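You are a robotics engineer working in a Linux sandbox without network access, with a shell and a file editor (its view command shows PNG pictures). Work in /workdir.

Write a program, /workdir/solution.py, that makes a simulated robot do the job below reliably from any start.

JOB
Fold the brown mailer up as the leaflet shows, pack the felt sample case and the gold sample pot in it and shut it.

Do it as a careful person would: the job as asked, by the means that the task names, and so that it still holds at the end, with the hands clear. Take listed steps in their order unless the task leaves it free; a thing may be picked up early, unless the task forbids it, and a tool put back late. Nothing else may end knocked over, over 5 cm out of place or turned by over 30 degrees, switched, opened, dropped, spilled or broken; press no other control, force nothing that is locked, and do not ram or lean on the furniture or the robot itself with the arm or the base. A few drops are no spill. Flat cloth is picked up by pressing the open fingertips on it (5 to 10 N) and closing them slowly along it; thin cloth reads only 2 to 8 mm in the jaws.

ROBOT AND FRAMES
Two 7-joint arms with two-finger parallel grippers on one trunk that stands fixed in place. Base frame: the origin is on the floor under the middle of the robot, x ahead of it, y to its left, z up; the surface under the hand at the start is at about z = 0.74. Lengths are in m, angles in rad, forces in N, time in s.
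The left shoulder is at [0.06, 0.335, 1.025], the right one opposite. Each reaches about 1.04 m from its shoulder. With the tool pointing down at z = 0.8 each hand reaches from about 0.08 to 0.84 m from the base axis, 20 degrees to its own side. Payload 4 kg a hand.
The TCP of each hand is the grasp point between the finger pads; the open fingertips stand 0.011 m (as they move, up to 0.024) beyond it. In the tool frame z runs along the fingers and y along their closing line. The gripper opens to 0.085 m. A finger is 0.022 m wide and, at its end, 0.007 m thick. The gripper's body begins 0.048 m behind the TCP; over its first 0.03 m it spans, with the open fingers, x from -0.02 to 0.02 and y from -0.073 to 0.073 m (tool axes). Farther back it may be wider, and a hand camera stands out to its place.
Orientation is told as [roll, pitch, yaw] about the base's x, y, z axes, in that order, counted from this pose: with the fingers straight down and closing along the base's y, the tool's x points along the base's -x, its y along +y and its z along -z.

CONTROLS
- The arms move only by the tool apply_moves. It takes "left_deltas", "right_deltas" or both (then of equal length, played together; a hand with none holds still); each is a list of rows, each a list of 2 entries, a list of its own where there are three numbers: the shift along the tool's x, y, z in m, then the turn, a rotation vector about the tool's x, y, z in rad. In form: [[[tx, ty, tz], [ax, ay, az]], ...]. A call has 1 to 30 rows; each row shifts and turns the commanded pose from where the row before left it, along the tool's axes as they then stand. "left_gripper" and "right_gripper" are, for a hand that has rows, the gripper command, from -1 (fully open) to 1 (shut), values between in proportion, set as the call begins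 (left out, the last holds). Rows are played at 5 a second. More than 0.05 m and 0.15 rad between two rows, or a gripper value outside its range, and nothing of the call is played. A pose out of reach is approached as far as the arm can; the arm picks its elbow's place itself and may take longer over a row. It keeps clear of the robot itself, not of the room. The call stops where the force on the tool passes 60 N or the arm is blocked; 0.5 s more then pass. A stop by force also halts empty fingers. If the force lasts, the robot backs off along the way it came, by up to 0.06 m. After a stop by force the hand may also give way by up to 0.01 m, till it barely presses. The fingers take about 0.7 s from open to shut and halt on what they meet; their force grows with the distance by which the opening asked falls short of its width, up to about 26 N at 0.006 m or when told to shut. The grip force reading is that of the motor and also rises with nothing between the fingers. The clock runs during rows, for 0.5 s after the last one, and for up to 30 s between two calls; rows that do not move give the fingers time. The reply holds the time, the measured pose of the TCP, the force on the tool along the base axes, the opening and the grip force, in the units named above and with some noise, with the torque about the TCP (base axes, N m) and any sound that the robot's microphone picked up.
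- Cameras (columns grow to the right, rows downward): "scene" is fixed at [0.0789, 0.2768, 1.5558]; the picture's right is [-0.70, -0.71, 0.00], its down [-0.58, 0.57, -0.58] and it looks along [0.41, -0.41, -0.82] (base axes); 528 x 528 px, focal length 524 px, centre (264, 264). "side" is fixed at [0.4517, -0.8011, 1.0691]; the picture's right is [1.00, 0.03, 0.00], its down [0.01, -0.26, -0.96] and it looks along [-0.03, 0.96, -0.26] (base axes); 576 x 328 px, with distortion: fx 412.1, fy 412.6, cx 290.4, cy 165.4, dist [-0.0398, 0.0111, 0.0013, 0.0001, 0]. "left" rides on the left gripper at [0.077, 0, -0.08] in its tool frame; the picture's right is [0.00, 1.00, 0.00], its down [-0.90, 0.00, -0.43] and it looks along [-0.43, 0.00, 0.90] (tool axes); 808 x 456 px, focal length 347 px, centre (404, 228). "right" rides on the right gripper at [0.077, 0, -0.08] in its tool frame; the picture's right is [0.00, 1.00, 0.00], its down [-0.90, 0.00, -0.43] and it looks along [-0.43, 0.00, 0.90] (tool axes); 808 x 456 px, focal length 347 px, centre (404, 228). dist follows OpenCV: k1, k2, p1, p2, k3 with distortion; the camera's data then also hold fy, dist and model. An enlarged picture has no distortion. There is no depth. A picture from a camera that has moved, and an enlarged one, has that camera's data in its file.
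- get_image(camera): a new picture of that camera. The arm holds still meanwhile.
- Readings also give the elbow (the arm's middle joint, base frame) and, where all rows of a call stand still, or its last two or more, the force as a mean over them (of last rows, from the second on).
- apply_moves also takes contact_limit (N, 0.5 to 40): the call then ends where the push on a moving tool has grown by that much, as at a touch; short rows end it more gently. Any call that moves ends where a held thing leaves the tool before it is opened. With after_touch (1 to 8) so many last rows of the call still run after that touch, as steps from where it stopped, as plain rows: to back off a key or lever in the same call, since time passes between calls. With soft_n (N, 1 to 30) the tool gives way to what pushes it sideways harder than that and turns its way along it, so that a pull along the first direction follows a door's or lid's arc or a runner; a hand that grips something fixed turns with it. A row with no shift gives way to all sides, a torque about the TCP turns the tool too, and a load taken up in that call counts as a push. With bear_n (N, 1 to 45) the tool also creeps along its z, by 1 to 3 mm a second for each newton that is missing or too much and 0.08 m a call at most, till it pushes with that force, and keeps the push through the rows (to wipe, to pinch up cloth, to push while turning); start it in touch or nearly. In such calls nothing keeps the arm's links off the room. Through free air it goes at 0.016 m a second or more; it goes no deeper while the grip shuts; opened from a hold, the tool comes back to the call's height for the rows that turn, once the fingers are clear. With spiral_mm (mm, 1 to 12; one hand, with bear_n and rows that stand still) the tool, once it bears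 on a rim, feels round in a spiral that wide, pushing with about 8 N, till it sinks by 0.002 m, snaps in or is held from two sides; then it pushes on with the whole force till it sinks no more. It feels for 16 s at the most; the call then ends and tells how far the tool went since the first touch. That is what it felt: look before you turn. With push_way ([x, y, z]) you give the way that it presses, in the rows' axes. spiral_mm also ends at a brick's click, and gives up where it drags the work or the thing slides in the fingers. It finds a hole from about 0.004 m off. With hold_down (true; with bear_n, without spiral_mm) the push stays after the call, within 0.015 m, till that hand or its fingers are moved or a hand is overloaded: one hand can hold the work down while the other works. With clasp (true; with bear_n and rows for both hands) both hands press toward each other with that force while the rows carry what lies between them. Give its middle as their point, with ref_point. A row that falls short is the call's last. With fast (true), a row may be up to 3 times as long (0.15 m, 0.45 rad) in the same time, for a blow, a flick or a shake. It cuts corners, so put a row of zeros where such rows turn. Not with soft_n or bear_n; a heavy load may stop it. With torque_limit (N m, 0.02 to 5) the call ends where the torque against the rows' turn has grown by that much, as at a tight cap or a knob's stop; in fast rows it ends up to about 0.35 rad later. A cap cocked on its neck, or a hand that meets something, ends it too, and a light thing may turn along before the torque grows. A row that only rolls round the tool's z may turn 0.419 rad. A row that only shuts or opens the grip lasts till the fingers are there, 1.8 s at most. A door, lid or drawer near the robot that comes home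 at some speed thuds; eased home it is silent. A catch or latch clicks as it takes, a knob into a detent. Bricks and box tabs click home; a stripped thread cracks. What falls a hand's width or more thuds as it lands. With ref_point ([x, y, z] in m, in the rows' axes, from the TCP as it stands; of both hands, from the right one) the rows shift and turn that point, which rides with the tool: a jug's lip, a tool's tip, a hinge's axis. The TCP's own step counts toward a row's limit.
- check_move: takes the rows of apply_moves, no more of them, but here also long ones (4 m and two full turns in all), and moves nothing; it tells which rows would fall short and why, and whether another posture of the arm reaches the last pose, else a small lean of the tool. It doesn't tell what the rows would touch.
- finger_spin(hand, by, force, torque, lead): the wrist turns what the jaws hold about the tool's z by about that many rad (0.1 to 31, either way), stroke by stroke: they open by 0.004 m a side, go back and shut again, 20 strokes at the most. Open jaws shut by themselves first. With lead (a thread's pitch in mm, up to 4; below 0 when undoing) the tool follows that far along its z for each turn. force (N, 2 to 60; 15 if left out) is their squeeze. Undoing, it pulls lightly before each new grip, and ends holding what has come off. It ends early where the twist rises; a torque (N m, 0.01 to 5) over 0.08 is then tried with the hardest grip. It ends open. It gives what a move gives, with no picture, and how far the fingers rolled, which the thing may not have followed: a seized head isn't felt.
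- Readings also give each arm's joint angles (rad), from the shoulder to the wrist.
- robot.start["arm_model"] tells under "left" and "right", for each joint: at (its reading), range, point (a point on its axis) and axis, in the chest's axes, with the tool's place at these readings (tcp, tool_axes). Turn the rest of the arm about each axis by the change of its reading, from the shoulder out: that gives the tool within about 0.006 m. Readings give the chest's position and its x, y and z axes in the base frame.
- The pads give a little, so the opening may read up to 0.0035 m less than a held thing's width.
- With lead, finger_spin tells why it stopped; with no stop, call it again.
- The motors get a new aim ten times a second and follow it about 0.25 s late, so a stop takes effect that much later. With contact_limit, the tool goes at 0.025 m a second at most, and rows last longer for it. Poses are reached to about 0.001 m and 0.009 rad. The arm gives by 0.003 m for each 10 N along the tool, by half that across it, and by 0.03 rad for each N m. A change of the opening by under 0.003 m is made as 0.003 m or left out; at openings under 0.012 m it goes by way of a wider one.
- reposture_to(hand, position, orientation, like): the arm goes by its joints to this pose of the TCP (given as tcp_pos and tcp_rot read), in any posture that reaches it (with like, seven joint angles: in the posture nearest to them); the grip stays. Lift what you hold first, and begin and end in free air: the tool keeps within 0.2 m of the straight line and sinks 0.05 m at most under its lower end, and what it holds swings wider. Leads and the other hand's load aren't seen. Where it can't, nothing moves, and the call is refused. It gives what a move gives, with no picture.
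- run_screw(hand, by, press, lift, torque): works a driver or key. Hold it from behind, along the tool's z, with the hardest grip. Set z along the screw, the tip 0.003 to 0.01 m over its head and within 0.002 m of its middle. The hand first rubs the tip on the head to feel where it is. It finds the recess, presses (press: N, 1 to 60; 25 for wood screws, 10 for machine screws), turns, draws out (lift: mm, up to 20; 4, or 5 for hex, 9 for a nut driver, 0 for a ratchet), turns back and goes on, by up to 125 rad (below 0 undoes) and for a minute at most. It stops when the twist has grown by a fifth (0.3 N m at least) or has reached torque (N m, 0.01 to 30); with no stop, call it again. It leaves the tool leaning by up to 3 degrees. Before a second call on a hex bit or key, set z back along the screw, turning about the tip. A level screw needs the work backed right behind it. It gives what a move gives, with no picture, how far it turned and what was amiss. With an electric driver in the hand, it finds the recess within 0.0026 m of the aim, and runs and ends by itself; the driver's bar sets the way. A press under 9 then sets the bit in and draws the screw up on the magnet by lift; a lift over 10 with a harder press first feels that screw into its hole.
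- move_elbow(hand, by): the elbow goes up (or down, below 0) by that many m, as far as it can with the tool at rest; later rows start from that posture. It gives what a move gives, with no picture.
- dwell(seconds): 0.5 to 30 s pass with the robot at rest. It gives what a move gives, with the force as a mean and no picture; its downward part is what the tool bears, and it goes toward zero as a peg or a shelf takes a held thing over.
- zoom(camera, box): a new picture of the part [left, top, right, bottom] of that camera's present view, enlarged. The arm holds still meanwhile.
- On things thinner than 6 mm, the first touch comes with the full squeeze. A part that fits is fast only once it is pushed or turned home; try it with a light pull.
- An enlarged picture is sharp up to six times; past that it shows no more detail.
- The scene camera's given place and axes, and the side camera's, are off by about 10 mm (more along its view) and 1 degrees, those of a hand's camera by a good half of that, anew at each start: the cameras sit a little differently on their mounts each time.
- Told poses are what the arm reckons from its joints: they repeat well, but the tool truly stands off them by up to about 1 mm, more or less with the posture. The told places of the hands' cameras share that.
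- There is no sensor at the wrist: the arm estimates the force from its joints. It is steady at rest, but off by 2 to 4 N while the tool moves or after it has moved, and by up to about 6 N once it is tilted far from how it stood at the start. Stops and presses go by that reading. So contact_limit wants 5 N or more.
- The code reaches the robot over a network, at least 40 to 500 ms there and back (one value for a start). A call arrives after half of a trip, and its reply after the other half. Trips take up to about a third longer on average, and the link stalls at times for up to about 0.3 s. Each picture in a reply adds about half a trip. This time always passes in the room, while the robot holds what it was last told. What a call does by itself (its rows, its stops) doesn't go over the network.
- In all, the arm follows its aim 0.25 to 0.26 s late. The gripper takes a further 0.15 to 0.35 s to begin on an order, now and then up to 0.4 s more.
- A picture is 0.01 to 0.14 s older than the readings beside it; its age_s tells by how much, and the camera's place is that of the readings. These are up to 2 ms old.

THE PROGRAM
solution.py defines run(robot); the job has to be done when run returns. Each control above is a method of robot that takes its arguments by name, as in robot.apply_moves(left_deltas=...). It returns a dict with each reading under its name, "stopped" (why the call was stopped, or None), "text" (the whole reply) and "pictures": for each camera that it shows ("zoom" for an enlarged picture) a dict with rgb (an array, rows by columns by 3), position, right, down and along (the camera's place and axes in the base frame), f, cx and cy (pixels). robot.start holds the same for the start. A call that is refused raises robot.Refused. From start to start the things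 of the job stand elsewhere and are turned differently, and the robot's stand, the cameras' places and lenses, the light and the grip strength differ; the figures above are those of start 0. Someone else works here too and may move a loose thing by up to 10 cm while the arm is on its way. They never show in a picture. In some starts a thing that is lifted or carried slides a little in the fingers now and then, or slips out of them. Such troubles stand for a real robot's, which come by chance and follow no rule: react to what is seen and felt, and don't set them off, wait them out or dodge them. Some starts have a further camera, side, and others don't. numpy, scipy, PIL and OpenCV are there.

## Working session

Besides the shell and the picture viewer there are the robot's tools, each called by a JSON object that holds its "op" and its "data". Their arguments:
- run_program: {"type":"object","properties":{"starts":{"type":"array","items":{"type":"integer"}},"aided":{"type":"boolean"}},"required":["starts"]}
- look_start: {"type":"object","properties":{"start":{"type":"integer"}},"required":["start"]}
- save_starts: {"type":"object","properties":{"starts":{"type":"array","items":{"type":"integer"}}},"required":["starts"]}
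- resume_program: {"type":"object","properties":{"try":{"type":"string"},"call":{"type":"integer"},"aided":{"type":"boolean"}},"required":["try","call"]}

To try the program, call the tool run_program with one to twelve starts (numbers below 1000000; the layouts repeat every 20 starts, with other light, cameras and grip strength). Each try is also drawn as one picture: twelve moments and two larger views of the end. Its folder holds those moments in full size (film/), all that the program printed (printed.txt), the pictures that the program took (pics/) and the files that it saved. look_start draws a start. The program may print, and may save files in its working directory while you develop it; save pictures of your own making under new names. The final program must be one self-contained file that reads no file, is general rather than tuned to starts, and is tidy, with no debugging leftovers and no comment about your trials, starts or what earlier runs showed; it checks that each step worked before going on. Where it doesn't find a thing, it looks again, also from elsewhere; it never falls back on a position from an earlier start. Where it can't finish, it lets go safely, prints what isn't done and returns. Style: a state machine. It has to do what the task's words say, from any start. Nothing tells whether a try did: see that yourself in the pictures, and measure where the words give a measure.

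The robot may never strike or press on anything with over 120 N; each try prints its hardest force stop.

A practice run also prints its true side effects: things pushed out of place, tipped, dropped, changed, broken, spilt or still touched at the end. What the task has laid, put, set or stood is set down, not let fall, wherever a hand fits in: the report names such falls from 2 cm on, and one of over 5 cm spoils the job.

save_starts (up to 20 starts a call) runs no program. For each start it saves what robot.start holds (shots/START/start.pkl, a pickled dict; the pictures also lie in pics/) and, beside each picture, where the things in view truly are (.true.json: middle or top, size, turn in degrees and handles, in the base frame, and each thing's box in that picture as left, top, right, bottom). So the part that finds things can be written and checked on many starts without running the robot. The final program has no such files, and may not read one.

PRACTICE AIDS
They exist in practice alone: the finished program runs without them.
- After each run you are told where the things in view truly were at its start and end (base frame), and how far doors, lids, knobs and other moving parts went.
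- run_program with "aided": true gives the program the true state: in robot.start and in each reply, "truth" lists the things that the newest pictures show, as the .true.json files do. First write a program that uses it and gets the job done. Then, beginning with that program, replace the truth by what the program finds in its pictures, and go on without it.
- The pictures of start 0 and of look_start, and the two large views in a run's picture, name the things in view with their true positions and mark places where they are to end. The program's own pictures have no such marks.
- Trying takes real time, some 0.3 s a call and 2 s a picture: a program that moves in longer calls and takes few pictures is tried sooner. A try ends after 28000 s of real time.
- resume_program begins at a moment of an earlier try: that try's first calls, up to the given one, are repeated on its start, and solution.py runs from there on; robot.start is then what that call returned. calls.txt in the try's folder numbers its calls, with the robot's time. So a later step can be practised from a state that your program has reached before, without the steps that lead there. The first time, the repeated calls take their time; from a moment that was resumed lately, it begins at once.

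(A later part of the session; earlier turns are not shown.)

```bash
cd /workdir; cat dev/motion.py; cat dev/rj.py; cat dev/build.py
```

```text
import re
from functools import cached_property

import cv2
import numpy as np
from scipy.optimize import least_squares
from scipy.spatial.transform import Rotation

FINGERS_DOWN = np.diag([-1.0, 1.0, -1.0])
TABLE, OPEN = 740.0, 85.0
STIFFNESS = 2.1
ROLL = 18.0
ELBOW_IN = [1.1, 0.3, 0.7, 2.2, -0.3, 0.6]               # the left arm's joints with its elbow away from the room's wall
ELBOW_OUT, ELBOW_STOP = 355, 408                          # the y from which that elbow is raised, and at which it stops
LAST_JOINT = 2.44                                         # with the hand's camera toward the robot


class Trouble(Exception):
    """A step did not go as it should."""


def sin(a):
    return np.sin(np.radians(a))


def cos(a):
    return np.cos(np.radians(a))


def turn(vector_deg):
    return Rotation.from_rotvec(np.array(vector_deg, float), degrees=True).as_matrix()


def leaning(lean):
    """The rotation that tips an upright hand's wrist toward +x and +y by these angles."""
    return turn([-lean[1], lean[0], 0])


def tip_length(width):
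    """How far the fingertips stand beyond the TCP at this opening."""
    return np.sqrt(57.5 ** 2 - (37 - (85.4 - width) / 2) ** 2) - 33


def tool_axes(pose):
    """A pose is x, y, z (mm), the bearing of the hand's camera and the hand's lean (degrees)."""
    return leaning(pose[4:6]) @ turn([0, 0, pose[3] + 180]) @ FINGERS_DOWN


def spin_and_lean(axes):
    """Splits a rotation into a turn about the vertical and a lean (degrees)."""
    up = axes[:, 2]
    lean = up[:2] * np.degrees(np.arctan2(np.hypot(*up[:2]), up[2])) / max(np.hypot(*up[:2]), 1e-9)
    level = leaning(lean).T @ axes
    return np.degrees(np.arctan2(level[1, 0], level[0, 0])), lean


class Frame:
    """A level frame on the table: origin (mm, base frame) and heading of its x axis."""

    def __init__(self, x, y, z, yaw):
        self.origin, self.yaw, self.pose = np.array([x, y, z], float), yaw, np.array([x, y, yaw], float)
        self.axes = turn([0, 0, yaw])

    def world(self, points):
        return self.origin + np.asarray(points, float) @ self.axes.T

    def local(self, points):
        return (np.asarray(points, float) - self.origin) @ self.axes


def table_frame(pose):
    return Frame(pose[0], pose[1], TABLE, pose[2])


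def square_frame(x, y):
    """A frame whose x axis points to the robot's right and whose y axis points away from it."""
    return Frame(x, y, TABLE, -90)


class Hand:
    """One gripper. Its moves are written for the right hand; the left one mirrors them."""

    def __init__(self, name):
        self.name, self.side = name, 1 if name == "right" else -1
        self.aim = np.array([0, 0, 0, -180.0, 0, 0])
        self.pose, self.force, self.joints = self.aim.copy(), np.zeros(3), np.zeros(7)
        self.width = self.opening = OPEN

    def read(self, reply):
        spin, lean = spin_and_lean(Rotation.from_euler("xyz", reply[self.name + "_tcp_rot"]).as_matrix())
        spin += 360 * round((self.aim[3] - spin + 180) / 360) - 180
        self.pose = np.array([*np.array(reply[self.name + "_tcp_pos"]) * 1000, spin, *lean])
        self.force = np.array(reply[self.name + "_ft_force"])
        self.opening = reply[self.name + "_gripper_width"] * 1000
        self.joints = np.array(reply[self.name + "_joint angles"])

    def last_joint(self):
        """About where the last joint stands at the commanded spin, in the wrist's usual posture."""
        return LAST_JOINT + self.side * np.radians(self.aim[3] + 180)

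    def flipped(self):
        return abs(self.joints[4]) > 1.6

    def place(self, frame, at, spin, lean=(0, 0), ref=(0, 0, 0), width=None):
        """The pose that puts the point `ref` (from between the fingertips, hand upright) at `at`."""
        flip = np.array([self.side, 1, 1])
        lean = np.array(lean) * flip[:2]
        spin = spin if self.side > 0 else -180 - spin
        reach = np.array(ref) * flip - [0, 0, tip_length(self.width if width is None else width)]
        tcp = frame.world(np.array(at) * flip - leaning(lean) @ reach)
        return np.array([*tcp, spin + frame.yaw, *(frame.axes[:2, :2] @ lean)])

    def shifted(self, x=0, y=0, z=0):
        return self.aim + [x, y, z, 0, 0, 0]

    @staticmethod
    def pushing(pose, force):
        """What to command so that a hand held at this pose pushes with this force (N, base axes)."""
        axes = tool_axes(pose)
        return pose + [*(axes @ (axes.T @ force / [1.5, 1.5, 2.4])), 0, 0, 0]

    def spin_in(self, frame):
        spin = self.aim[3] - frame.yaw
        return spin if self.side > 0 else -180 - spin

    def tip_in(self, frame):
        return frame.local(self.aim[:3] + tip_length(self.width) * tool_axes(self.aim)[:, 2]) * [self.side, 1, 1]

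    def pads(self):
        """The corners of the two finger pads, with a margin."""
        half, tip = self.opening / 2, tip_length(min(self.opening, OPEN))
        corners = np.array([(x, half + y, tip + z) for x in (-13, 13) for y in (-2.5, 10) for z in (3, -42)])
        return [self.pose[:3] + corners * (1, k, 1) @ tool_axes(self.pose).T for k in (1, -1)]

    def pinches(self):
        return self.width == 0 and self.opening > 1.3

    def drawn_back(self, by):
        return self.shifted(*(-by * tool_axes(self.aim)[:, 2]))


class Arms:
    """Plays paths of poses as rows and keeps track of what was commanded."""

    def __init__(self, robot):
        self.robot, self.clicks = robot, 0
        self.left, self.right = Hand("left"), Hand("right")
        self.hands = self.left, self.right
        self.take(robot.start if "left_tcp_pos" in robot.start else robot.dwell(seconds=0.5))
        for hand in self.hands:
            hand.aim, hand.width = hand.pose, min(hand.opening, OPEN)
            hand.aim[3] += 360 * hand.side * round((hand.joints[6] - hand.last_joint()) / (2 * np.pi))

    def other(self, hand):
        return self.left if hand is self.right else self.right

    def take(self, reply):
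        self.reply, self.elbow = reply, reply["left_elbow"][1] * 1000
        self.clicks += sum(line.count("click") for line in reply["text"].splitlines() if line.startswith("heard"))
        for hand in self.hands:
            hand.read(reply)

    @staticmethod
    def steps(start, poses, step, swing):
        path = []
        for pose in poses:
            change = pose - start
            angle = Rotation.from_matrix(tool_axes(start).T @ tool_axes(pose)).magnitude()
            angle = max(np.degrees(angle), abs(change[3]) + 0.3 * np.hypot(*change[4:]))
            only_rolls = not change[[0, 1, 2, 4, 5]].any()
            n = int(max(np.linalg.norm(change[:3]) / step, angle / (ROLL if only_rolls else swing))) + 1
            path += [start + change * (i + 1) / n for i in range(n)]
            start = pose
        return path

    def move(self, paths, widths=None, step=45.0, swing=7.5, **options):
        """paths: hand -> pose or poses; widths: hand -> opening, set as the move begins.
        Tells whether it went all the way. The left elbow is watched: with a straight wrist it swings out fast."""
        widths = dict(widths or {})
        paths = {**{hand: hand.aim for hand in widths}, **paths}
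        if not paths:
            return True
        paths = {h: self.steps(h.aim, np.reshape(p, (-1, 6)), step, swing) for h, p in paths.items()}
        count = max(len(path) for path in paths.values())
        for hand, width in widths.items():
            count = max(count, 1 + int(abs(width - hand.width) / 25))
        for path in paths.values():
            path += [path[-1]] * (count - len(path))
        elbow, watched = self.elbow, self.left in paths and not options
        rate = np.interp(abs(self.left.joints[5]), (0.6, 1.1), (22, 12))
        done = min(count, int(np.clip((ELBOW_STOP - elbow) / rate, 2, 30)) if watched else 30)
        stop, text = self.play({hand: path[:done] for hand, path in paths.items()}, widths, options)
        short = [hand for hand in paths if f"{hand.name} hand out of reach" in text]
        for hand in self.hands if stop else short:
            miss, hand.aim = abs(hand.pose - hand.aim), hand.pose.copy()
            if not stop and miss.max() > 4:
                raise Trouble(f"the {hand.name} hand does not reach")
        if stop and "left the tool" in stop:
            done = int(re.search(r"stopped in row (\d+)", text).group(1)) - 1
        elif stop and "contact_limit" in options and "passed its limit" not in stop and "blocked" not in stop:
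            return False
        elif stop:
            raise Trouble(stop)
        if watched and self.elbow > max(ELBOW_OUT, elbow + 2):
            self.raise_elbow()
            if self.elbow > max(ELBOW_STOP, elbow + 2):
                raise Trouble("the left elbow gets too far out")
        return done == count or self.move({h: path[done:] for h, path in paths.items()}, None, step + 0.01, swing + 0.01, **options)

    def play(self, paths, widths, options):
        """One call. Gives why it was stopped, if it was, and its reply."""
        call = dict(options)
        for hand, path in paths.items():
            call[hand.name + "_deltas"] = [
                [(tool_axes(a).T @ (b - a)[:3] / 1000).tolist(), Rotation.from_matrix(tool_axes(a).T @ tool_axes(b)).as_rotvec().tolist()]
                for a, b in zip([hand.aim] + path, path)]
        for hand, width in widths.items():
            call[hand.name + "_gripper"] = float(np.clip(1 - 2 * width / OPEN, -1, 1))
        reply = self.robot.apply_moves(**call)
        for hand, path in paths.items():
            hand.aim, hand.width = path[-1], widths.get(hand, hand.width)
        self.take(reply)
        return reply["stopped"], reply["text"]

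    def touch(self, hand, depth=20.0, limit=6.0):
        """Lowers the hand till it touches; tells whether it did."""
        return not self.move({hand: hand.shifted(z=-depth)}, step=3.0, contact_limit=limit)

    def bear(self, hand, force, path=None, **options):
        """Presses straight down with this force, through the path and on after it."""
        way = (tool_axes(hand.aim).T @ [0, 0, -1]).tolist()
        self.move({hand: [hand.aim] * 3 if path is None else path}, bear_n=force, hold_down=True,
                  push_way=way, **options)

    def press_to(self, hand, goal, limit=47.0):
        """Makes up for the arm's give till the hand is at the goal or pushes with the limit."""
        for _ in range(5):
            miss = (goal - hand.pose)[:3]
            room = (limit - np.linalg.norm(hand.force)) / STIFFNESS
            size = np.linalg.norm(miss)
            if size < 1.2 or room < 1.5:
                break
            self.move({hand: hand.shifted(*(miss * min(1.4, room / size)))}, step=4)
        return np.linalg.norm((goal - hand.pose)[:3])

    def ease_off(self, hand, by=35.0):
        """Takes a pressing hand up into free air, where its readings tell its commanded pose again."""
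        self.travel({hand: hand.shifted(z=by)}, step=15)

    def travel(self, paths, widths=None, **options):
        """A move that ends in free air, where the readings tell the commanded pose again."""
        goals = {hand: np.reshape(poses, (-1, 6))[-1] for hand, poses in paths.items()}
        self.move(paths, widths, **options)
        for _ in range(2):
            missed = {hand: goal for hand, goal in goals.items() if np.linalg.norm((hand.pose - goal)[:3]) > 1.8}
            if not missed:
                return True
            for hand in missed:
                hand.aim = hand.pose.copy()
            self.move(missed)
        return all(np.linalg.norm((hand.pose - goal)[:3]) < 4 for hand, goal in goals.items())

    def reposture(self, hand):
        """Turns a flipped wrist back and, where the spin allows it, swings the left elbow inward."""
        tuck = hand is self.left and hand.last_joint() < 1.2
        like = [*(ELBOW_IN if tuck else [*hand.joints[:4], 0, 0.5]), np.clip(hand.last_joint(), -2.8, 2.8)]
        self.take(self.robot.reposture_to(hand=hand.name, position=self.reply[hand.name + "_tcp_pos"],
                                          orientation=self.reply[hand.name + "_tcp_rot"], like=[float(q) for q in like]))
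        hand.aim = hand.pose.copy()

    def raise_elbow(self):
        """Raises the left elbow as far as it goes, which keeps it off that wall where it can't swing in."""
        self.take(self.robot.move_elbow(hand="left", by=0.15))


# ---- development helpers
import pickle, time
from PIL import Image
LOG=open('log.txt','w',buffering=1)
def log(*a): print(*a,file=LOG)
LONG={n:n+{'front':' wall','back':' wall','tuck':' flap','outer':' wall','inner':' wall'}.get(n.split()[-1],'') for n in PANELS if 'tab' not in n and n!='base'}
for _s in('left','right'): LONG[_s+' wing']=_s+' lid wing'; LONG[_s+' top']=_s+' wall top'
def short(n): w=n.split(); return n if len(w)==1 else w[0][0]+{'front':'fe','back':'be','outer':'out','inner':'in'}.get(w[1],w[1])
class Spy:
    def __init__(s,robot): s.r=robot; s.start=robot.start; s.Refused=robot.Refused; s.n=0; s.elb=0; s.q6=[9,9]; s.T={}; s.F=0
    def __getattr__(s,k):
        def call(**a):
            q=getattr(s.r,k)(**a); s.n+=1
            if 'left_elbow' in q:
                s.elb=max(s.elb,q['left_elbow'][1]*1000); s.q6=[min(m,q[h+'_joint angles'][5]) for m,h in zip(s.q6,('left','right'))]; s.T={}
            s.T.update({t['name'].replace('brown mailer ',''):t for t in q.get('truth',[])})
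            if k in('move_elbow','reposture_to'): log('  #',s.n,k[:6],a['hand'][0],'E',round(q['left_elbow'][1]*1000),np.round(q[a['hand']+'_joint angles'],1))
            if k not in('get_image','zoom'):
                for l in q['text'].split('\n'):
                    if l.strip() and not l.startswith(('time','left_','right_','chest','left joints','right joints')) and not any(x in l for x in('as much as was asked','stops so far','left the tool','hardest press')) and k!='move_elbow' and not('contact_limit' in a and 'passed its limit' not in l and l.startswith('stopped')): log('  #',s.n,l[:170])
            return q
        return call
def true_pose(T):
    b=T['brown mailer']; K={'front wall':(0,-56.5),'back wall':(0,56.5),'left outer wall':(-93.2,0),'right outer wall':(93.2,0)}
    for k,sg in(('left',-1),('right',1)):
        if abs(T.get(k+' outer wall',{}).get('now',9))<1: K[k+' wall top']=(sg*152.3,0); K[k+' inner wall']=(sg*159.1,0)
    def f(p):
        F=Frame(p[0],p[1],0,p[2]); e=[F.world([*v,0])[:2]-np.array(T[k]['pivot'][:2])*1000 for k,v in K.items() if k in T]
        return np.concatenate(e+[p[:2]-np.array(b['centre'][:2])*1000,[p[2]-b['yaw']]])
    return least_squares(f,[b['centre'][0]*1000,b['centre'][1]*1000,b['yaw']]).x
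def true_angles(T): return {n:T[l]['now'] for n,l in LONG.items() if l in T}
def run(robot):
    global Fit
    S=Spy(robot); J=Job(S); A=J.arms; F=J.folder; imgs=[]; tracks=[]; cams={}; H={None:None,'left':J.left,'right':J.right}; nm=lambda h:h and h.name
    def snap(tag):
        name='side' if 'side' in robot.start.get('pictures',{}) else 'scene'
        if name not in cams: cams[name]=S.get_image(camera=name)['pictures'][name]
        c=cams[name]; d=(F.frame.origin+[30,0,90])/1000-c['position']; z=d@c['along']; u=d@c['right']/z*c['f']+c['cx']; v=d@c['down']/z*c['f']+c['cy']; h=.17/z*c['f']; Hh,W=c['rgb'].shape[:2]
        im=S.zoom(camera=name,box=[max(0,int(u-h*1.25)),max(0,int(v-h)),min(W-1,int(u+h*1.25)),min(Hh-1,int(v+h))])['pictures']['zoom']['rgb']
        im=cv2.resize(im,(400,320),interpolation=cv2.INTER_AREA); im=np.clip(im*(130/np.median(im)),0,255).astype('uint8'); cv2.putText(im,tag,(4,16),0,0.55,(255,0,0),2); imgs.append(im)
        f=imgs+[im*0]*(-len(imgs)%5); Image.fromarray(np.vstack([np.hstack(f[i:i+5]) for i in range(0,len(f),5)])).save('sheet.jpg',quality=88)
    def line(tag):
        T=S.T; b=T.get('brown mailer')
        log(f'{tag:10s} #{S.n} t{A.reply["time"]:.0f}',*([np.round(np.array(b['centre'][:2])*1000).astype(int),b['yaw'],b['tilt']] if b else []),' '.join(f'{short(k)}{a:.0f}' for k,a in (true_angles(T) or J.angles).items() if abs(a)>2),
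            *[f'{h.name[0].upper()}{h.force.round().astype(int).tolist()}w{h.opening:.0f}'.replace(' ','') for h in A.hands],f'E{S.elb:.0f} q6',np.round(S.q6,1)); S.elb=0; S.q6=[9,9]
    def note(tag):
        if tag in NOTES: snap(tag)
        line('  '+tag)
    F.note=note; track=J.track; plain=Fit; fits=[]
    def Fit(*a): fits.append(plain(*a)); return fits[-1]
    def tr(views,unsure):
        before=(F.frame.pose,dict(J.angles)); fits.clear(); t0=time.process_time(); ok=track(views,unsure); T=S.T; f=fits[-1] if not ok else next(x for x in fits if x.angles is J.angles)
        tp=true_pose(T) if 'brown mailer' in T else None; ta=true_angles(T)
        tracks.append(dict(n=S.n,cams=[(nm(h),v.position,v.axes) for v in views for h in A.hands if J.cameras[h] is v.camera],before=before,unsure=unsure,true=(tp,ta),latched=set(J.latched),open={h.name:h.opening for h in A.hands},cal={h.name:vars(J.cameras[h]) for h in A.hands}))
        pickle.dump(tracks,open('tracks.pkl','wb'))
        e=f.pose-tp if tp is not None else f.pose; off={k:(round(f.angles.get(k,0)),round(a)) for k,a in ta.items() if abs(f.angles.get(k,0)-a)>(8 if k in unsure else 20)}
        log(f'    see #{S.n}',ok,len(fits),e.round(1),f'n{f.points} e{f.error:.1f} b{f.bare:.3f} d{f.doubt.max():.1f} {time.process_time()-t0:.1f}s',*[f'{short(k)}{v}'.replace(' ','') for k,v in off.items()],*([f'{short(k)}{f.angles[k]:.0f}' for k in unsure] if tp is None else []))
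        if HELP and tp is not None and(not ok or abs(e).max()>4 or any(k in unsure and abs(v[0]-v[1])>25 for k,v in off.items())):
            log('    HELPED'); F.frame=table_frame(tp); J.angles={**J.angles,**{k:a for k,a in ta.items() if abs(a)>2 or k in J.angles}}; return True
        return ok
    J.track=tr; spot=J.spot
    def sp(item,views):
        ok=spot(item,views); t=S.T.get(item.name)
        log('    spot',item.name[-4:],ok,*([item.pose.round(1)] if ok else []),*([np.array(t['centre'])*1000,t['yaw'],t.get('tilt')] if t else [])); return ok
    J.spot=sp; names=list(J.states)
    def dump(i):
        pickle.dump((S.n,i,[vars(h) for h in A.hands],[vars(J.cameras[h]) for h in A.hands],J.angles,J.latched,vars(J.chart) if J.chart else None,*[x and x.pose for x in(J.first,J.second,F.frame)],nm(F.holder),F.held,nm(F.clamper),[(t.pose,nm(t.hand)) for t in(J.case,J.pot)]),open(f'state{i}.pkl','wb'))
    first=0
    if RESUME:
        import base64,zlib
        S.n,first,hs,cs,J.angles,J.latched,ch,a,b,c,ho,F.held,cl,its=pickle.loads(zlib.decompress(base64.b64decode(RESUME))); J.first,J.second,F.frame=map(table_frame,(a,b,c)); J.angles={**dict.fromkeys(PANELS,0),**J.angles}
        J.chart=Chart.__new__(Chart); vars(J.chart).update(ch); F.holder,F.clamper=H[ho],H[cl]
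        for h,v,c in zip(A.hands,hs,cs): vars(h).update(v); vars(J.cameras[h]).update(c)
        for t,(p,h) in zip((J.case,J.pot),its): t.pose,t.hand=p,H[h]
    if FIRST is not None: first=FIRST
    exec(PATCH,globals(),dict(J=J,F=F,A=A,S=S,log=log,line=line,snap=snap))
    seen=set()
    def wrap(i,act):
        def go():
            if i>LAST: raise StopIteration
            if i not in seen: dump(i)
            seen.add(i); act()
            if i in SNAPS: snap(f'{i} {names[i][-16:]}')
            line(f'{i} {names[i][-12:]}')
            if i==0: log('    plan',F.frame.pose.round(),J.first.pose,J.second.pose,[c.mount.round(1) for c in J.cameras.values()])
        return go
    J.states={k:(wrap(i,v[0]),v[1] if v[1] in names[first:] else None) for i,(k,v) in enumerate(J.states.items()) if i>=first}
    retreat=J.retreat
    def rt():
        import sys; log('TROUBLE',sys.exc_info()[1]); snap('TROUBLE'); line('trouble'); log('    q',np.round(A.reply['left_joint angles'],1),np.round(A.reply['right_joint angles'],1)); retreat()
    J.retreat=rt
    try: J.run()
    except StopIteration: pass
"""build.py [dev k=v ...] | final"""
import sys,re,base64,zlib
src=''.join(open(f'/workdir/dev/{f}.py').read() for f in('motion','fold','sight','job'))
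if sys.argv[1]=='dev':
    o=dict(HELP='False',LAST='99',NOTES='()',SNAPS='(4,7,8,10,12,15,16)',FIRST='None',PATCH='""',RESUME='None'); o.update(a.split('=',1) for a in sys.argv[2:])
    if o['RESUME']!='None':
        import pickle; b=open(o['RESUME'],'rb').read(); print('resume at call',pickle.loads(b)[0]); o['RESUME']=repr(base64.b64encode(zlib.compress(b)))
    src+=open('/workdir/dev/rj.py').read()+''.join(f'{k}={v}\n' for k,v in o.items())
else:
    src=re.sub(r'\n *self\.(folder\.)?note\(.*\)','',src).replace('    def note(self, tag):\n        pass\n\n','')
open('/workdir/solution.py','w').write(src); compile(src,'s','exec'); print(src.count('\n'),'lines')
```

```bash
cd /workdir; cat dev/sight.py; cat /tmp/lg
```

```text
# ---------------------------------------------------------------- seeing

def box(x0, x1, y0, y1):
    return [(x0, y0), (x1, y0), (x1, y1), (x0, y1)]


def blank_panels():
    """name -> parent, a point and the direction of the crease between them, outline when flat."""
    ear = np.array([(90, 59.5), (138, 59.5), (142, 62.5), (142, 96.3), (117.5, 110.6), (90, 112.8)])
    wing = [(82.1, 118), (88, 118), (100, 123), (117, 139), (133, 163), (133, 200), (82.1, 218.5)]
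    tuck = [(79, 225), (79, 258), (73.5, 272), (60, 277.5), (-60, 277.5), (-73.5, 272), (-79, 258), (-79, 225)]
    panels = {"base": (None, (0, 0), (1, 0), box(-HALF_X, HALF_X, -HALF_Y, HALF_Y)),
              "front": ("base", (0, -HALF_Y), (-1, 0), box(-90, 90, -115.1, -HALF_Y)),
              "back": ("base", (0, HALF_Y), (1, 0), box(-90, 90, HALF_Y, 115.7)),
              "lid": ("back", (0, 115.7), (1, 0), box(-84.5, 84.5, 115.7, 225)),
              "tuck": ("lid", (0, 225), (1, 0), tuck)}
    for side, k in ("right ", 1), ("left ", -1):
        for name, parent, crease, outline in (
                ("front ear", "front", 90, ear * (1, -1)), ("back ear", "back", 90, ear), ("wing", "lid", 82.1, wing),
                ("outer", "base", HALF_X, box(HALF_X, 152.3, -57.3, 57.3)),
                ("top", side + "outer", 152.3, box(152.3, 159.1, -53, 53)),
                ("inner", side + "top", 159.1, [(159.1, -53), (216.3, -51), (216.3, 51), (159.1, 53)]),
                ("front tab", side + "inner", 216.3, box(210, 219, -41, -19)),
                ("back tab", side + "inner", 216.3, box(210, 219, 19, 41))):
            panels[side + name] = parent, (k * crease, 0), (0, -k), np.array(outline) * (k, 1)
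    return panels


PANELS = blank_panels()


def slabs(angles):
    """The corners of each panel, both faces, when the creases stand at these angles."""
    placed, corners = {None: (np.eye(3), np.zeros(3))}, []
    for name, (parent, point, axis, outline) in PANELS.items():
        axes, shift = placed[parent]
        if angles.get(name):
            point, fold = np.array([*point, CARD / 2]), turn(angles[name] * np.array([*axis, 0]))
            axes, shift = axes @ fold, shift + axes @ (point - fold @ point)
        placed[name] = axes, shift
        corners.append(np.array([(x, y, z) for z in (0, CARD) for x, y in outline]) @ axes.T + shift)
    return corners


def sample(image, pixels, outside=np.nan):
    flat = np.float32(pixels).reshape(-1, pixels.shape[-2], 2)
    return cv2.remap(image, flat[..., 0], flat[..., 1], cv2.INTER_LINEAR, borderValue=outside).reshape(pixels.shape[:-1])


class Camera:
    """What is learnt about a hand's camera: how it sits on its mount and how it shows brown card."""

    def __init__(self):
        self.mount, self.card = np.zeros(6), None

    def learn_card(self, views):
        """Card and table fill most of the pictures, and the card is browner by a known step."""
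        tints = np.concatenate([view.tint[::3, ::3][view.lit[::3, ::3]] for view in views])
        brown = tints @ [1, 0.5]
        counts, levels = np.histogram(brown, np.arange(-0.5, 0.9, 0.01))
        counts = cv2.GaussianBlur(np.float32(counts), (0, 0), 2).ravel()
        step = round(CARD_STEP / 0.01)
        level = levels[step + np.argmax(counts[step:] * counts[:-step])]
        self.card = np.median(tints[abs(brown - level) < 0.06], 0)


class View:
    """A picture from a hand's camera. Dark parts and the hand's grey pads tell nothing."""

    def __init__(self, picture, camera, pads):
        self.camera, self.rgb = camera, picture["rgb"]
        self.position = np.array(picture["position"]) * 1000
        self.axes = np.array([picture["right"], picture["down"], picture["along"]])
        self.focal = np.array([picture["f"], picture.get("fy", picture["f"])])
        self.centre = np.array([picture["cx"], picture["cy"]]) - 0.5
        if "dist" in picture:
            lens = np.vstack([np.c_[np.diag(self.focal), self.centre], [0, 0, 1]])
            self.rgb = cv2.undistort(self.rgb, lens, np.array(picture["dist"], float))
        logs = np.log(cv2.GaussianBlur(np.float32(self.rgb), (0, 0), 1.0) + 4)
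        self.light, self.tint = logs.mean(2), logs[..., :2] - logs[..., 1:]
        self.lit = (self.light > np.percentile(self.light, 70) - DARK) & (self.silhouette(pads) == 0)

    @cached_property
    def card(self):
        """1 on card, 0 on the table."""
        return np.float32(1 + (self.tint - self.camera.card) @ [1, 0.5] / CARD_STEP)

    @cached_property
    def evidence(self):
        """1 on card, -1 on the table, 0 where something else hides both."""
        known = self.lit & (self.card > -0.5) & (self.card < 1.9)
        return np.float32(np.clip(2 * self.card - 1, -1, 1) * known)

    def forget(self):
        """Drops what was worked out from the card's colour."""
        for name in "card", "evidence":
            vars(self).pop(name, None)

    def eye(self, mount=None):
        mount = self.camera.mount if mount is None else mount
        return self.position + mount[:3] @ self.axes, turn(mount[3:]).T @ self.axes

    def project(self, points, mount=None):
        position, axes = self.eye(mount)
        seen = (points - position) @ axes.T
        return seen[..., :2] / np.maximum(seen[..., 2:], 20) * self.focal + self.centre

    def cast(self, pixels, height):
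        """Where the rays through these pixels come down to this height over the table."""
        position, axes = self.eye()
        rays = np.c_[(pixels - self.centre) / self.focal, np.ones(len(pixels))] @ axes
        return (position + rays * (TABLE + height - position[2]) / np.minimum(rays[:, 2:], -0.05))[:, :2]

    def silhouette(self, solids):
        mask = np.zeros(self.light.shape, np.uint8)
        for corners in solids:
            cv2.fillConvexPoly(mask, cv2.convexHull(np.int32(self.project(corners) * 8)), 1, shift=3)
        return mask

    def fill(self, solids):
        """How many pixels within the solids' outline belong to the table around it, and how many show card."""
        mask = cv2.erode(self.silhouette(solids), np.ones((5, 5))) > 0
        labels = cv2.connectedComponents(np.uint8((self.evidence < -0.5) | ~mask))[1]
        return np.isin(labels[mask], np.unique(labels[~mask])).sum(), (self.evidence[mask] > 0.5).sum()

    def rim(self, solids):
        """Points on the solids' joint outline: two corners and the share of the second, and the normal."""
        mask, first, rows = np.float32(self.silhouette(solids)), 0, []
        for corners in solids:
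            pixels = self.project(corners)
            hull = cv2.convexHull(np.float32(pixels), returnPoints=False).ravel()
            for a, b in zip(hull, np.roll(hull, -1)):
                count = int(np.linalg.norm(corners[a] - corners[b]) / 6)
                along = (pixels[b] - pixels[a]) / (np.linalg.norm(pixels[b] - pixels[a]) + 1e-9)
                rows += [(first + a, first + b, (k + 0.5) / count, along[1], -along[0]) for k in range(count)]
            first += len(corners)
        rows = np.array(rows)
        pixels = self.project(between_corners(np.vstack(solids), rows))
        beyond = sample(mask, pixels[:, None] + np.array([2.5, 4, 6])[:, None] * rows[:, None, 3:])
        free = (beyond < 0.1).all(1)
        return rows[free], pixels[free]

    def edges(self, pixels, normals, reach):
        """How far along each normal the card gives way to the table; nan where it doesn't."""
        offsets = np.arange(-reach - 5, reach + 6)
        lines = pixels[:, None] + offsets[:, None] * normals[:, None]
        card = np.lib.stride_tricks.sliding_window_view(sample(self.card, lines), 11, 1)
        lit = np.lib.stride_tricks.sliding_window_view(sample(np.float32(self.lit), lines), 11, 1)
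        inner, outer = card[..., :3].mean(2), card[..., -3:].mean(2)
        step = (abs(inner - 1.15) < 0.5) & (abs(outer) < 0.45) & (lit[..., -3:].min(2) > 0.5)
        with np.errstate(invalid="ignore", divide="ignore"):
            shift = np.clip((card - outer[..., None]) / (inner - outer)[..., None], 0, 1).sum(2) - 5.5
        cost = np.where(step & (abs(shift) < 1), abs(shift) + abs(offsets[5:-5]), np.inf)
        best, each = cost.argmin(1), np.arange(len(pixels))
        return np.where(np.isfinite(cost[each, best]), offsets[5:-5][best] + shift[each, best], np.nan)


def between_corners(corners, rows):
    share = rows[:, 2:3]
    return corners[rows[:, 0].astype(int)] * (1 - share) + corners[rows[:, 1].astype(int)] * share


def solids_at(pose, angles):
    frame = table_frame(pose)
    return [frame.world(corners) for corners in slabs(angles)]


def search(views, angles, middle, reach):
    """The pose (x, y, yaw), within reach of the middle one, at which the mailer covers most card."""
    spots = []
    for corners in slabs(angles):
        face = corners[len(corners) // 2:]
        for a, b in zip(face, np.roll(face, 1, 0)):
            count = int(np.linalg.norm(b - a) / 22)
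            spots += [0.94 * (a + (b - a) * (k + 0.5) / count) + 0.06 * face.mean(0) for k in range(count)]
    spots = np.array(spots)
    for step in (15, 15, 6), (5, 5, 2):
        axes = [m + s * np.arange(-round(r / s), round(r / s) + 1) for m, r, s in zip(middle, reach, step)]
        shifts = np.array([(x, y, TABLE) for x in axes[0] for y in axes[1]])
        scores = []
        for yaw in axes[2]:
            points = np.float32(shifts[:, None] + spots @ turn([0, 0, yaw]).T)
            votes = np.array([sample(view.evidence, view.project(points), 0) for view in views])
            scores.append((votes.sum(0) / (abs(votes).sum(0) + 0.5)).sum(1))
        best = np.unravel_index(np.argmax(scores), np.shape(scores))
        middle, reach = np.array([*shifts[best[1], :2], axes[2][best[0]]]), step
    return middle


def cover(views, pose, angles):
    """How many more pixels of card than of table lie within the mailer's outline."""
    solids = solids_at(pose, angles)
    return -sum(np.subtract(*view.fill(solids)) for view in views)


def gauge(views, pose, angles, unsure):
    """Tries each unsure crease through its swing. Where the pictures don't tell, it stays as expected."""
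    expected, angles = angles, dict(angles)
    for name in list(unsure) * min(len(unsure), 2):
        guess = expected.get(name, 0)
        angles[name] = max((guess, *range(*SWINGS.get(name.split()[-1], (0, 111)), 10)),
                           key=lambda a: cover(views, pose, {**angles, name: a}) - 5 * abs(a - guess))
    return angles


class Fit:
    """Lays the mailer's outline on the pictures' edges. Loose creases and the mounts may be fitted too."""

    def __init__(self, views, pose, angles, loose, cameras=()):
        def unpack(v):
            mounts = v[3 + len(loose):].reshape(-1, 6)
            return {**angles, **dict(zip(loose, v[3:]))}, dict(zip(cameras, mounts))

        def misses(v):
            creases, mounts = unpack(v)
            corners = np.vstack(solids_at(v, creases))
            return np.concatenate([(view.project(between_corners(corners, rows), mounts.get(view.camera)) * rows[:, 3:]).sum(1) - found
                                   for view, rows, found in matches])

        def costs(v):
            miss = misses(v)
            return np.r_[np.sign(miss) * scale * np.sqrt(np.log1p((miss / scale) ** 2)), (v - prior) / spread]

        prior = np.array([*pose, *(angles[name] for name in loose), *np.zeros(6 * len(cameras))], float)
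        spread = np.array([50, 50, 20, *loose.values(), *MOUNT_SPREAD * len(cameras)])
        values = prior.copy()
        for reach, scale in ((24, 8), (16, 5))[:2 * bool(cameras)] + ((12, 4), (6, 2), (3, 1), (3, 1)):
            solids, matches = solids_at(values, unpack(values)[0]), []
            for view in views:
                rows, pixels = view.rim(solids)
                offset = view.edges(pixels, rows[:, 3:], reach) if len(rows) else np.zeros(0)
                good = np.isfinite(offset)
                matches.append((view, rows[good], ((pixels * rows[:, 3:]).sum(1) + offset)[good]))
            result = least_squares(costs, values, x_scale=np.minimum(spread, 5), max_nfev=12, ftol=1e-4)
            values = result.x
            self.angles, mounts = unpack(values)
            for camera, mount in mounts.items():
                camera.mount = mount
        self.pose, self.points = values[:3], len(misses(values))
        self.error = np.sqrt(np.mean(misses(values) ** 2)) if self.points else np.inf
        self.doubt = np.sqrt(np.diag(np.linalg.inv(result.jac.T @ result.jac)))[:3]
        bare, card = np.sum([view.fill(solids_at(values, self.angles)) for view in views], 0)
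        self.bare = bare / max(bare + card, 1)
        self.sound = self.points > 60 and self.bare < 0.04 and self.doubt.max() < 1.5


def patches(view, mask, height):
    """The outlines of a mask's patches that lie wholly in the picture, cast at this height."""
    mask = cv2.morphologyEx(np.uint8(mask), cv2.MORPH_OPEN, np.ones((2, 2)))
    for contour in cv2.findContours(mask, cv2.RETR_EXTERNAL, cv2.CHAIN_APPROX_NONE)[0]:
        pixels = cv2.convexHull(contour)[:, 0] - 0.5
        if len(contour) > 25 and pixels.min() > 2 and (pixels.max(0) < np.array(mask.shape[::-1]) - 3).all():
            yield np.float32(view.cast(pixels, height))


def find_pot(view, floor=0.0):
    """The pot by its round red lid: x, y and, as it has none, a heading of 0."""
    for outline in patches(view, view.tint[..., 0] - view.camera.card[0] > 0.3, floor + 14):
        middle, sides, _ = cv2.minAreaRect(outline)
        if 38 < min(sides) < 50 and max(sides) < 58:
            return np.array([*middle, 0])


def find_case(view, floor=0.0):
    """The case by the yellow field on its white lid: x, y and the heading of its long side."""
    red, yellow = np.moveaxis(view.tint - view.camera.card, 2, 0)
    for outline in patches(view, (yellow > 0.17) & (red < 0.2) & (red > -0.15), floor + 17):
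        middle, sides, angle = cv2.minAreaRect(outline)
        if abs(max(sides) - FIELD[0]) < 6 and abs(min(sides) - FIELD[1]) < 5:
            field = Frame(*middle, TABLE + floor + 17, angle + 90 * (sides[1] > sides[0]))
            strip = np.array([(x, y, 0) for x in range(-24, 25, 3) for y in range(19, 28, 2)])
            shades = [sample(view.card, view.project(field.world(strip * (1, k, 1)))[None], 0).mean() for k in (1, -1)]
            return np.array([*field.world((0, np.sign(shades[1] - shades[0]) * FIELD[2], 0))[:2], field.yaw])


def bare_table(view):
    """The large smooth regions of the table's colour."""
    colours = cv2.GaussianBlur(np.dstack([0.5 * view.light, view.tint]), (0, 0), 1.3)
    slope = np.sqrt((cv2.Sobel(colours, -1, 1, 0) ** 2 + cv2.Sobel(colours, -1, 0, 1) ** 2).sum(2)) / 8
    smooth = cv2.morphologyEx(np.uint8(slope < max(0.012, 2 * np.percentile(slope, 35))), cv2.MORPH_OPEN, np.ones((5, 5)))
    _, labels, stats, _ = cv2.connectedComponentsWithStats(smooth & view.lit)
    return np.isin(labels, [k for k in np.flatnonzero(stats[:, 4] > 3000) if k and -0.14 < np.median(view.card[labels == k]) < 0.27])


class Chart:
    """The table from above: how far each spot is from the table's edges and from what must stay put."""
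    STEP, CORNER, SIZE = 5.0, np.array([100.0, -650.0]), (160, 270)

    def __init__(self, views, mailer, things):
        self.cells = np.stack(np.indices(self.SIZE), -1) * self.STEP + self.CORNER
        points = np.dstack([self.cells, np.full(self.SIZE, TABLE)])
        free = sum(sample(np.float32(bare_table(view)), view.project(points), 0) for view in views) > 0.5
        free |= self.distance([corners[:, :2] for corners in solids_at(mailer, {})]) < 14
        for thing in things:
            free |= np.linalg.norm(self.cells - thing[:2], axis=2) < 60
        labels = cv2.connectedComponents(cv2.medianBlur(np.uint8(free), 5))[1]
        free = labels == labels[self.index(mailer[:2])]
        self.near = np.median(self.cells[free.argmax(0)[free.any(0)], 0, 0])
        free &= self.cells[..., 0] >= self.near
        self.room = self.distance_map(np.pad(free, 1))[1:-1, 1:-1] - self.distance_map(~free)

    def distance_map(self, mask):
        return cv2.distanceTransform(np.uint8(mask), cv2.DIST_L2, 5) * self.STEP

    def distance(self, outlines):
        """How far each spot is from these convex outlines."""
        mask = np.ones(self.SIZE, np.uint8)
        for outline in outlines:
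            cv2.fillConvexPoly(mask, cv2.convexHull(np.int32(np.transpose(self.index(outline)[::-1])).copy()), 0)
        return self.distance_map(mask)

    def index(self, points):
        cells = np.clip(np.round((np.asarray(points) - self.CORNER) / self.STEP), 0, np.array(self.SIZE) - 1)
        return tuple(np.moveaxis(cells.astype(int), -1, 0))

    def room_at(self, points):
        return self.room[self.index(np.asarray(points)[..., :2])]

    def places(self):
        """Where to lift the lid off the table and where to fold the rest, both square to the robot."""
        for y in np.arange(WORK_Y, WORK_Y + 150, 5):
            ahead = np.array([[(x, y + side) for x in np.arange(500, 900, 5)] for side in range(-90, 91, 15)])
            foot = 500 + 5 * np.argmax((self.room_at(ahead) <= 0).any(0))
            first, second = square_frame(np.clip(foot - 325, 325, 370), y), square_frame(np.clip(foot - 220, 420, 460), y)
            if self.room_at(second.world([(248, -26, 0), (248, 2, 0), (220, 55, 0), (180, 135, 0)])).min() > 5:
                break
        return first, second

    def swept(self, mailer, first, second):
        """How far each spot is from where the blank will slide and the fingers will work low down."""
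        poses = [mailer + (first.pose - mailer) * [shift, shift, t] for t in np.linspace(0, 1.1, 12) for shift in (t, min(1, 2 * t))]
        outlines = [corners for pose in poses for corners in solids_at(pose, {})]
        outlines += [corners for t in (0.5, 1.15) for corners in solids_at(first.pose + t * (second.pose - first.pose), {"back": 90})]
        for area in box(-248, 248, -26, 2), box(-180, 180, 0, 135), box(-120, 120, -135, 0), box(-205, 205, 0, 330):
            outlines.append(second.world(np.c_[area, np.zeros(4)]))
        return self.distance([outline[:, :2] for outline in outlines])

    def parking(self, swept, thing, radius, other, hand):
        """The nearest spot for a thing that is out of the way and easy to pick from."""
        reach = np.linalg.norm(self.cells - (SHOULDER[0], -hand.side * SHOULDER[1]), axis=2)
        margin = np.minimum.reduce([self.room - radius - 8, swept - radius, 660 - reach, reach - 260,
                                    np.linalg.norm(self.cells - other[:2], axis=2) - 100])
        cost = np.linalg.norm(self.cells - thing[:2], axis=2) - 40 * np.minimum(margin, 18)
        return self.cells[np.unravel_index(cost.argmin(), self.SIZE)]


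SWINGS = {"ear": (-50, 91), "lid": (-20, 91), "outer": (0, 91)}
WORK_Y, SHOULDER = -55, (60, 335)
FIELD = 47.5, 18, 7
CARD_STEP, DARK = 0.205, 0.9
MOUNT_SPREAD = [6, 6, 16, 0.7, 0.7, 0.7]
grep -v "^    see.*True [12] \[[ -]*[01]\.[0-9]* [ -]*[01]\.[0-9]* [ -]*0\.[0-9]* *\].*s$" | grep -v "out of reach, approached as far as the arm can: row 1$" | sed -E 's/ [lr](fe|be|out|top|in)(8[5-9]|9[0-4])//g; s/ (back|front)(8[6-9]|9[01])//g; s/; the commanded.*//; s/ \(the readings.*//; s/approached as far as the arm can: //; s/\(1 is at the shoulder\)//' | cut -c1-190
```

View /workdir/runs/039_start120/sheet.jpg

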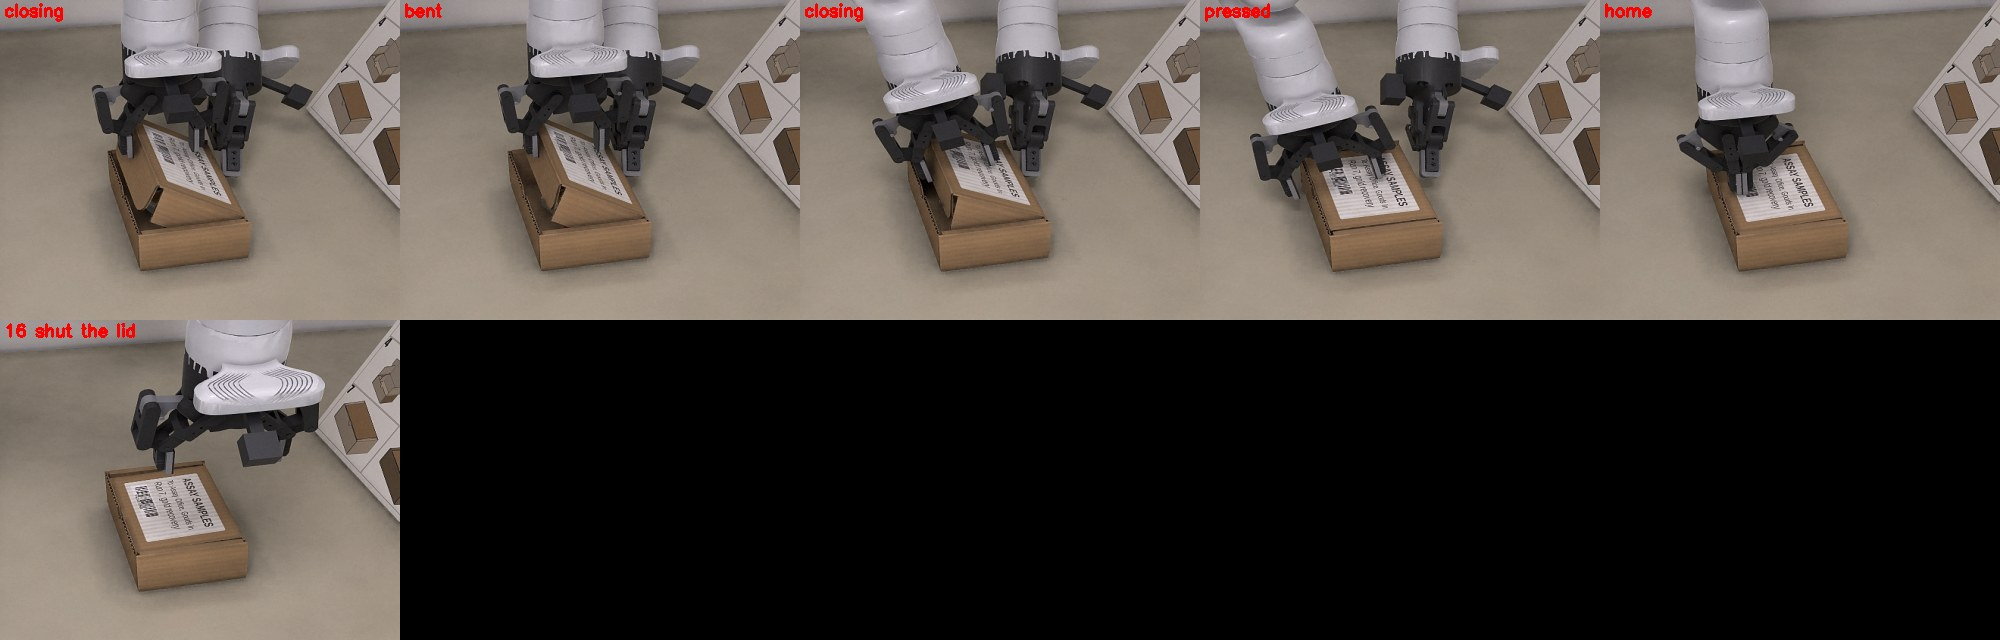

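```bash
cd /workdir; python dev/build.py dev RESUME=runs/038_start120/state15.pkl FIRST=13 'NOTES=("bent","pressed","held","before","back","home")' 'SNAPS=(16,)' 'PATCH="""globals().update(TUCK_IN=116)
def sh(*a,F=F,old=F.shut_lid):
    try: old(*a)
    finally: globals().update(TUCK_IN=101)
F.shut_lid=sh"""'; tail -12 solution.py | cut -c1-200
```

```text
resume at call 438
1685 lines
    except StopIteration: pass
HELP=False
LAST=99
NOTES=("bent","pressed","held","before","back","home")
SNAPS=(16,)
FIRST=13
PATCH="""globals().update(TUCK_IN=116)
def sh(*a,F=F,old=F.shut_lid):
    try: old(*a)
    finally: globals().update(TUCK_IN=101)
F.shut_lid=sh"""
RESUME=b'eJyE3XtsZImeH/Ta7CO9CUlKS7NYRIkqywjMyxSJUWyIfE8nHa8bJ6Z61A/3I901fW93+/b0nTF352Z7s9ngvL1oYAsyBAcQ1B8IDJFQSUjICMQtRQlqIEDxEHRCgEpQoCVAFEmAzkOEefj7Ozmf3Qv+Y63P/Pyrn391ps65+53uc05+4J/9sR/qffm1/lv
```

{"op": "resume_program", "data": {"try": "038_start120", "call": 438, "aided": true}}

```text
start 120: the program ran to its end; ended at 1016 s after 166 calls; force stops 0; side effects: none; picture: runs/040_start120/film.png
truly, at the start (base frame, m): brown mailer middle [0.378, -0.091, 0.741], turned -81.0 degrees; felt sample case middle [0.473, 0.232, 0.748], turned 121.0 degrees; brown mailer inside top [0.382, -0.09, 0.743], turned -81.0 degrees; gold sample pot middle [0.528, -0.282, 0.748], turned -175.0 degrees; brown mailer left lid wing middle [0.53, 0.039, 0.741], turned to 0.0 degrees (shut 90.0, open 0.0); brown mailer left back ear middle [0.443, 0.036, 0.741], turned to 0.0 degrees (shut 90.0, open 0.0); brown mailer right back ear middle [0.48, -0.191, 0.741], turned to 0.0 degrees (shut 90.0, open 0.0); brown mailer right inner wall middle [0.409, -0.277, 0.741], turned to 0.0 degrees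 (shut 90.0, open 0.0); brown mailer right wall top middle [0.403, -0.245, 0.741], turned to 0.0 degrees (shut 90.0, open 0.0); brown mailer right outer wall middle [0.398, -0.212, 0.741], turned to -0.0 degrees (shut 90.0, open 0.0); brown mailer right lid wing middle [0.564, -0.165, 0.741], turned to 0.0 degrees (shut 90.0, open 0.0); brown mailer left inner wall middle [0.347, 0.094, 0.741], turned to 0.0 degrees (shut 90.0, open 0.0); brown mailer left wall top middle [0.352, 0.063, 0.741], turned to 0.0 degrees (shut 90.0, open 0.0); brown mailer lid middle [0.546, -0.063, 0.741], turned to -0.0 degrees (shut 90.0, open 0.0); brown mailer left outer wall middle [0.358, 0.03, 0.741], turned to -0.0 degrees (shut 90.0, open 0.0); brown mailer tuck flap middle [0.626, -0.05, 0.741], turned to -0.0 degrees (shut 90.0, open 0.0)
truly, at the end (base frame, m): brown mailer middle [0.459, -0.054, 0.741], turned -87.0 degrees; felt sample case middle [0.458, -0.026, 0.751], turned 23.0 degrees; brown mailer right wall top middle [0.464, -0.145, 0.8], turned to 92.6 degrees (shut 90.0, open 0.0); brown mailer left wall top middle [0.455, 0.036, 0.801], turned to 90.3 degrees (shut 90.0, open 0.0); brown mailer right outer wall middle [0.464, -0.148, 0.771], turned to 89.5 degrees (shut 90.0, open 0.0); brown mailer right lid wing middle [0.464, -0.136, 0.776], turned to 91.0 degrees (shut 90.0, open 0.0); brown mailer left outer wall middle [0.455, 0.039, 0.771], turned to 89.5 degrees (shut 90.0, open 0.0); brown mailer left lid wing middle [0.456, 0.027, 0.777], turned to 91.1 degrees (shut 90.0, open 0.0); brown mailer right inner wall middle [0.464, -0.141, 0.771], turned to 86.7 degrees (shut 90.0, open 0.0); brown mailer left inner wall middle [0.455, 0.032, 0.771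], turned to 89.0 degrees (shut 90.0, open 0.0); brown mailer lid middle [0.46, -0.054, 0.798], turned to 91.3 degrees (shut 90.0, open 0.0); brown mailer back wall middle [0.515, -0.052, 0.771], turned to 91.1 degrees (shut 90.0, open 0.0); brown mailer front wall middle [0.403, -0.057, 0.771], turned to 89.2 degrees (shut 90.0, open 0.0); brown mailer tuck flap middle [0.406, -0.057, 0.77], turned to 88.3 degrees (shut 90.0, open 0.0); mailer leaflet middle [0.8, -0.009, 0.873], turned -83.0 degrees
truly, parts that move: brown mailer left lid wing turns from 90 (shut) to 0 (open) degrees: 0 at the start, 0 to 91.2 on the way, 91.1 at the end; brown mailer left back ear turns from 90 (shut) to 0 (open) degrees: 0 at the start, 0 to 89.5 on the way, 89.5 at the end; brown mailer right back ear turns from 90 (shut) to 0 (open) degrees: 0 at the start, 0 to 89.5 on the way, 89.5 at the end; brown mailer right inner wall turns from 90 (shut) to 0 (open) degrees: 0 at the start, 0 to 91.2 on the way, 86.7 at the end; brown mailer right wall top turns from 90 (shut) to 0 (open) degrees: 0 at the start, 0 to 94 on the way, 92.6 at the end; brown mailer right outer wall turns from 90 (shut) to 0 (open) degrees: -0 at the start, -0 to 90.4 on the way, 89.5 at the end; brown mailer right lid wing turns from 90 (shut) to 0 (open) degrees: 0 at the start, 0 to 91.7 on the way, 91 at the end; brown mailer left inner wall turns from 90 (shut) to 0 (open) degrees: 0 at the start, 0 to 89 on the way, 89 at the end
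Trouble at 'shut the lid': the lid did not stay shut
Trouble at 'shut the lid': the lid did not stay shut
Done: the mailer is folded, packed and shut.
```

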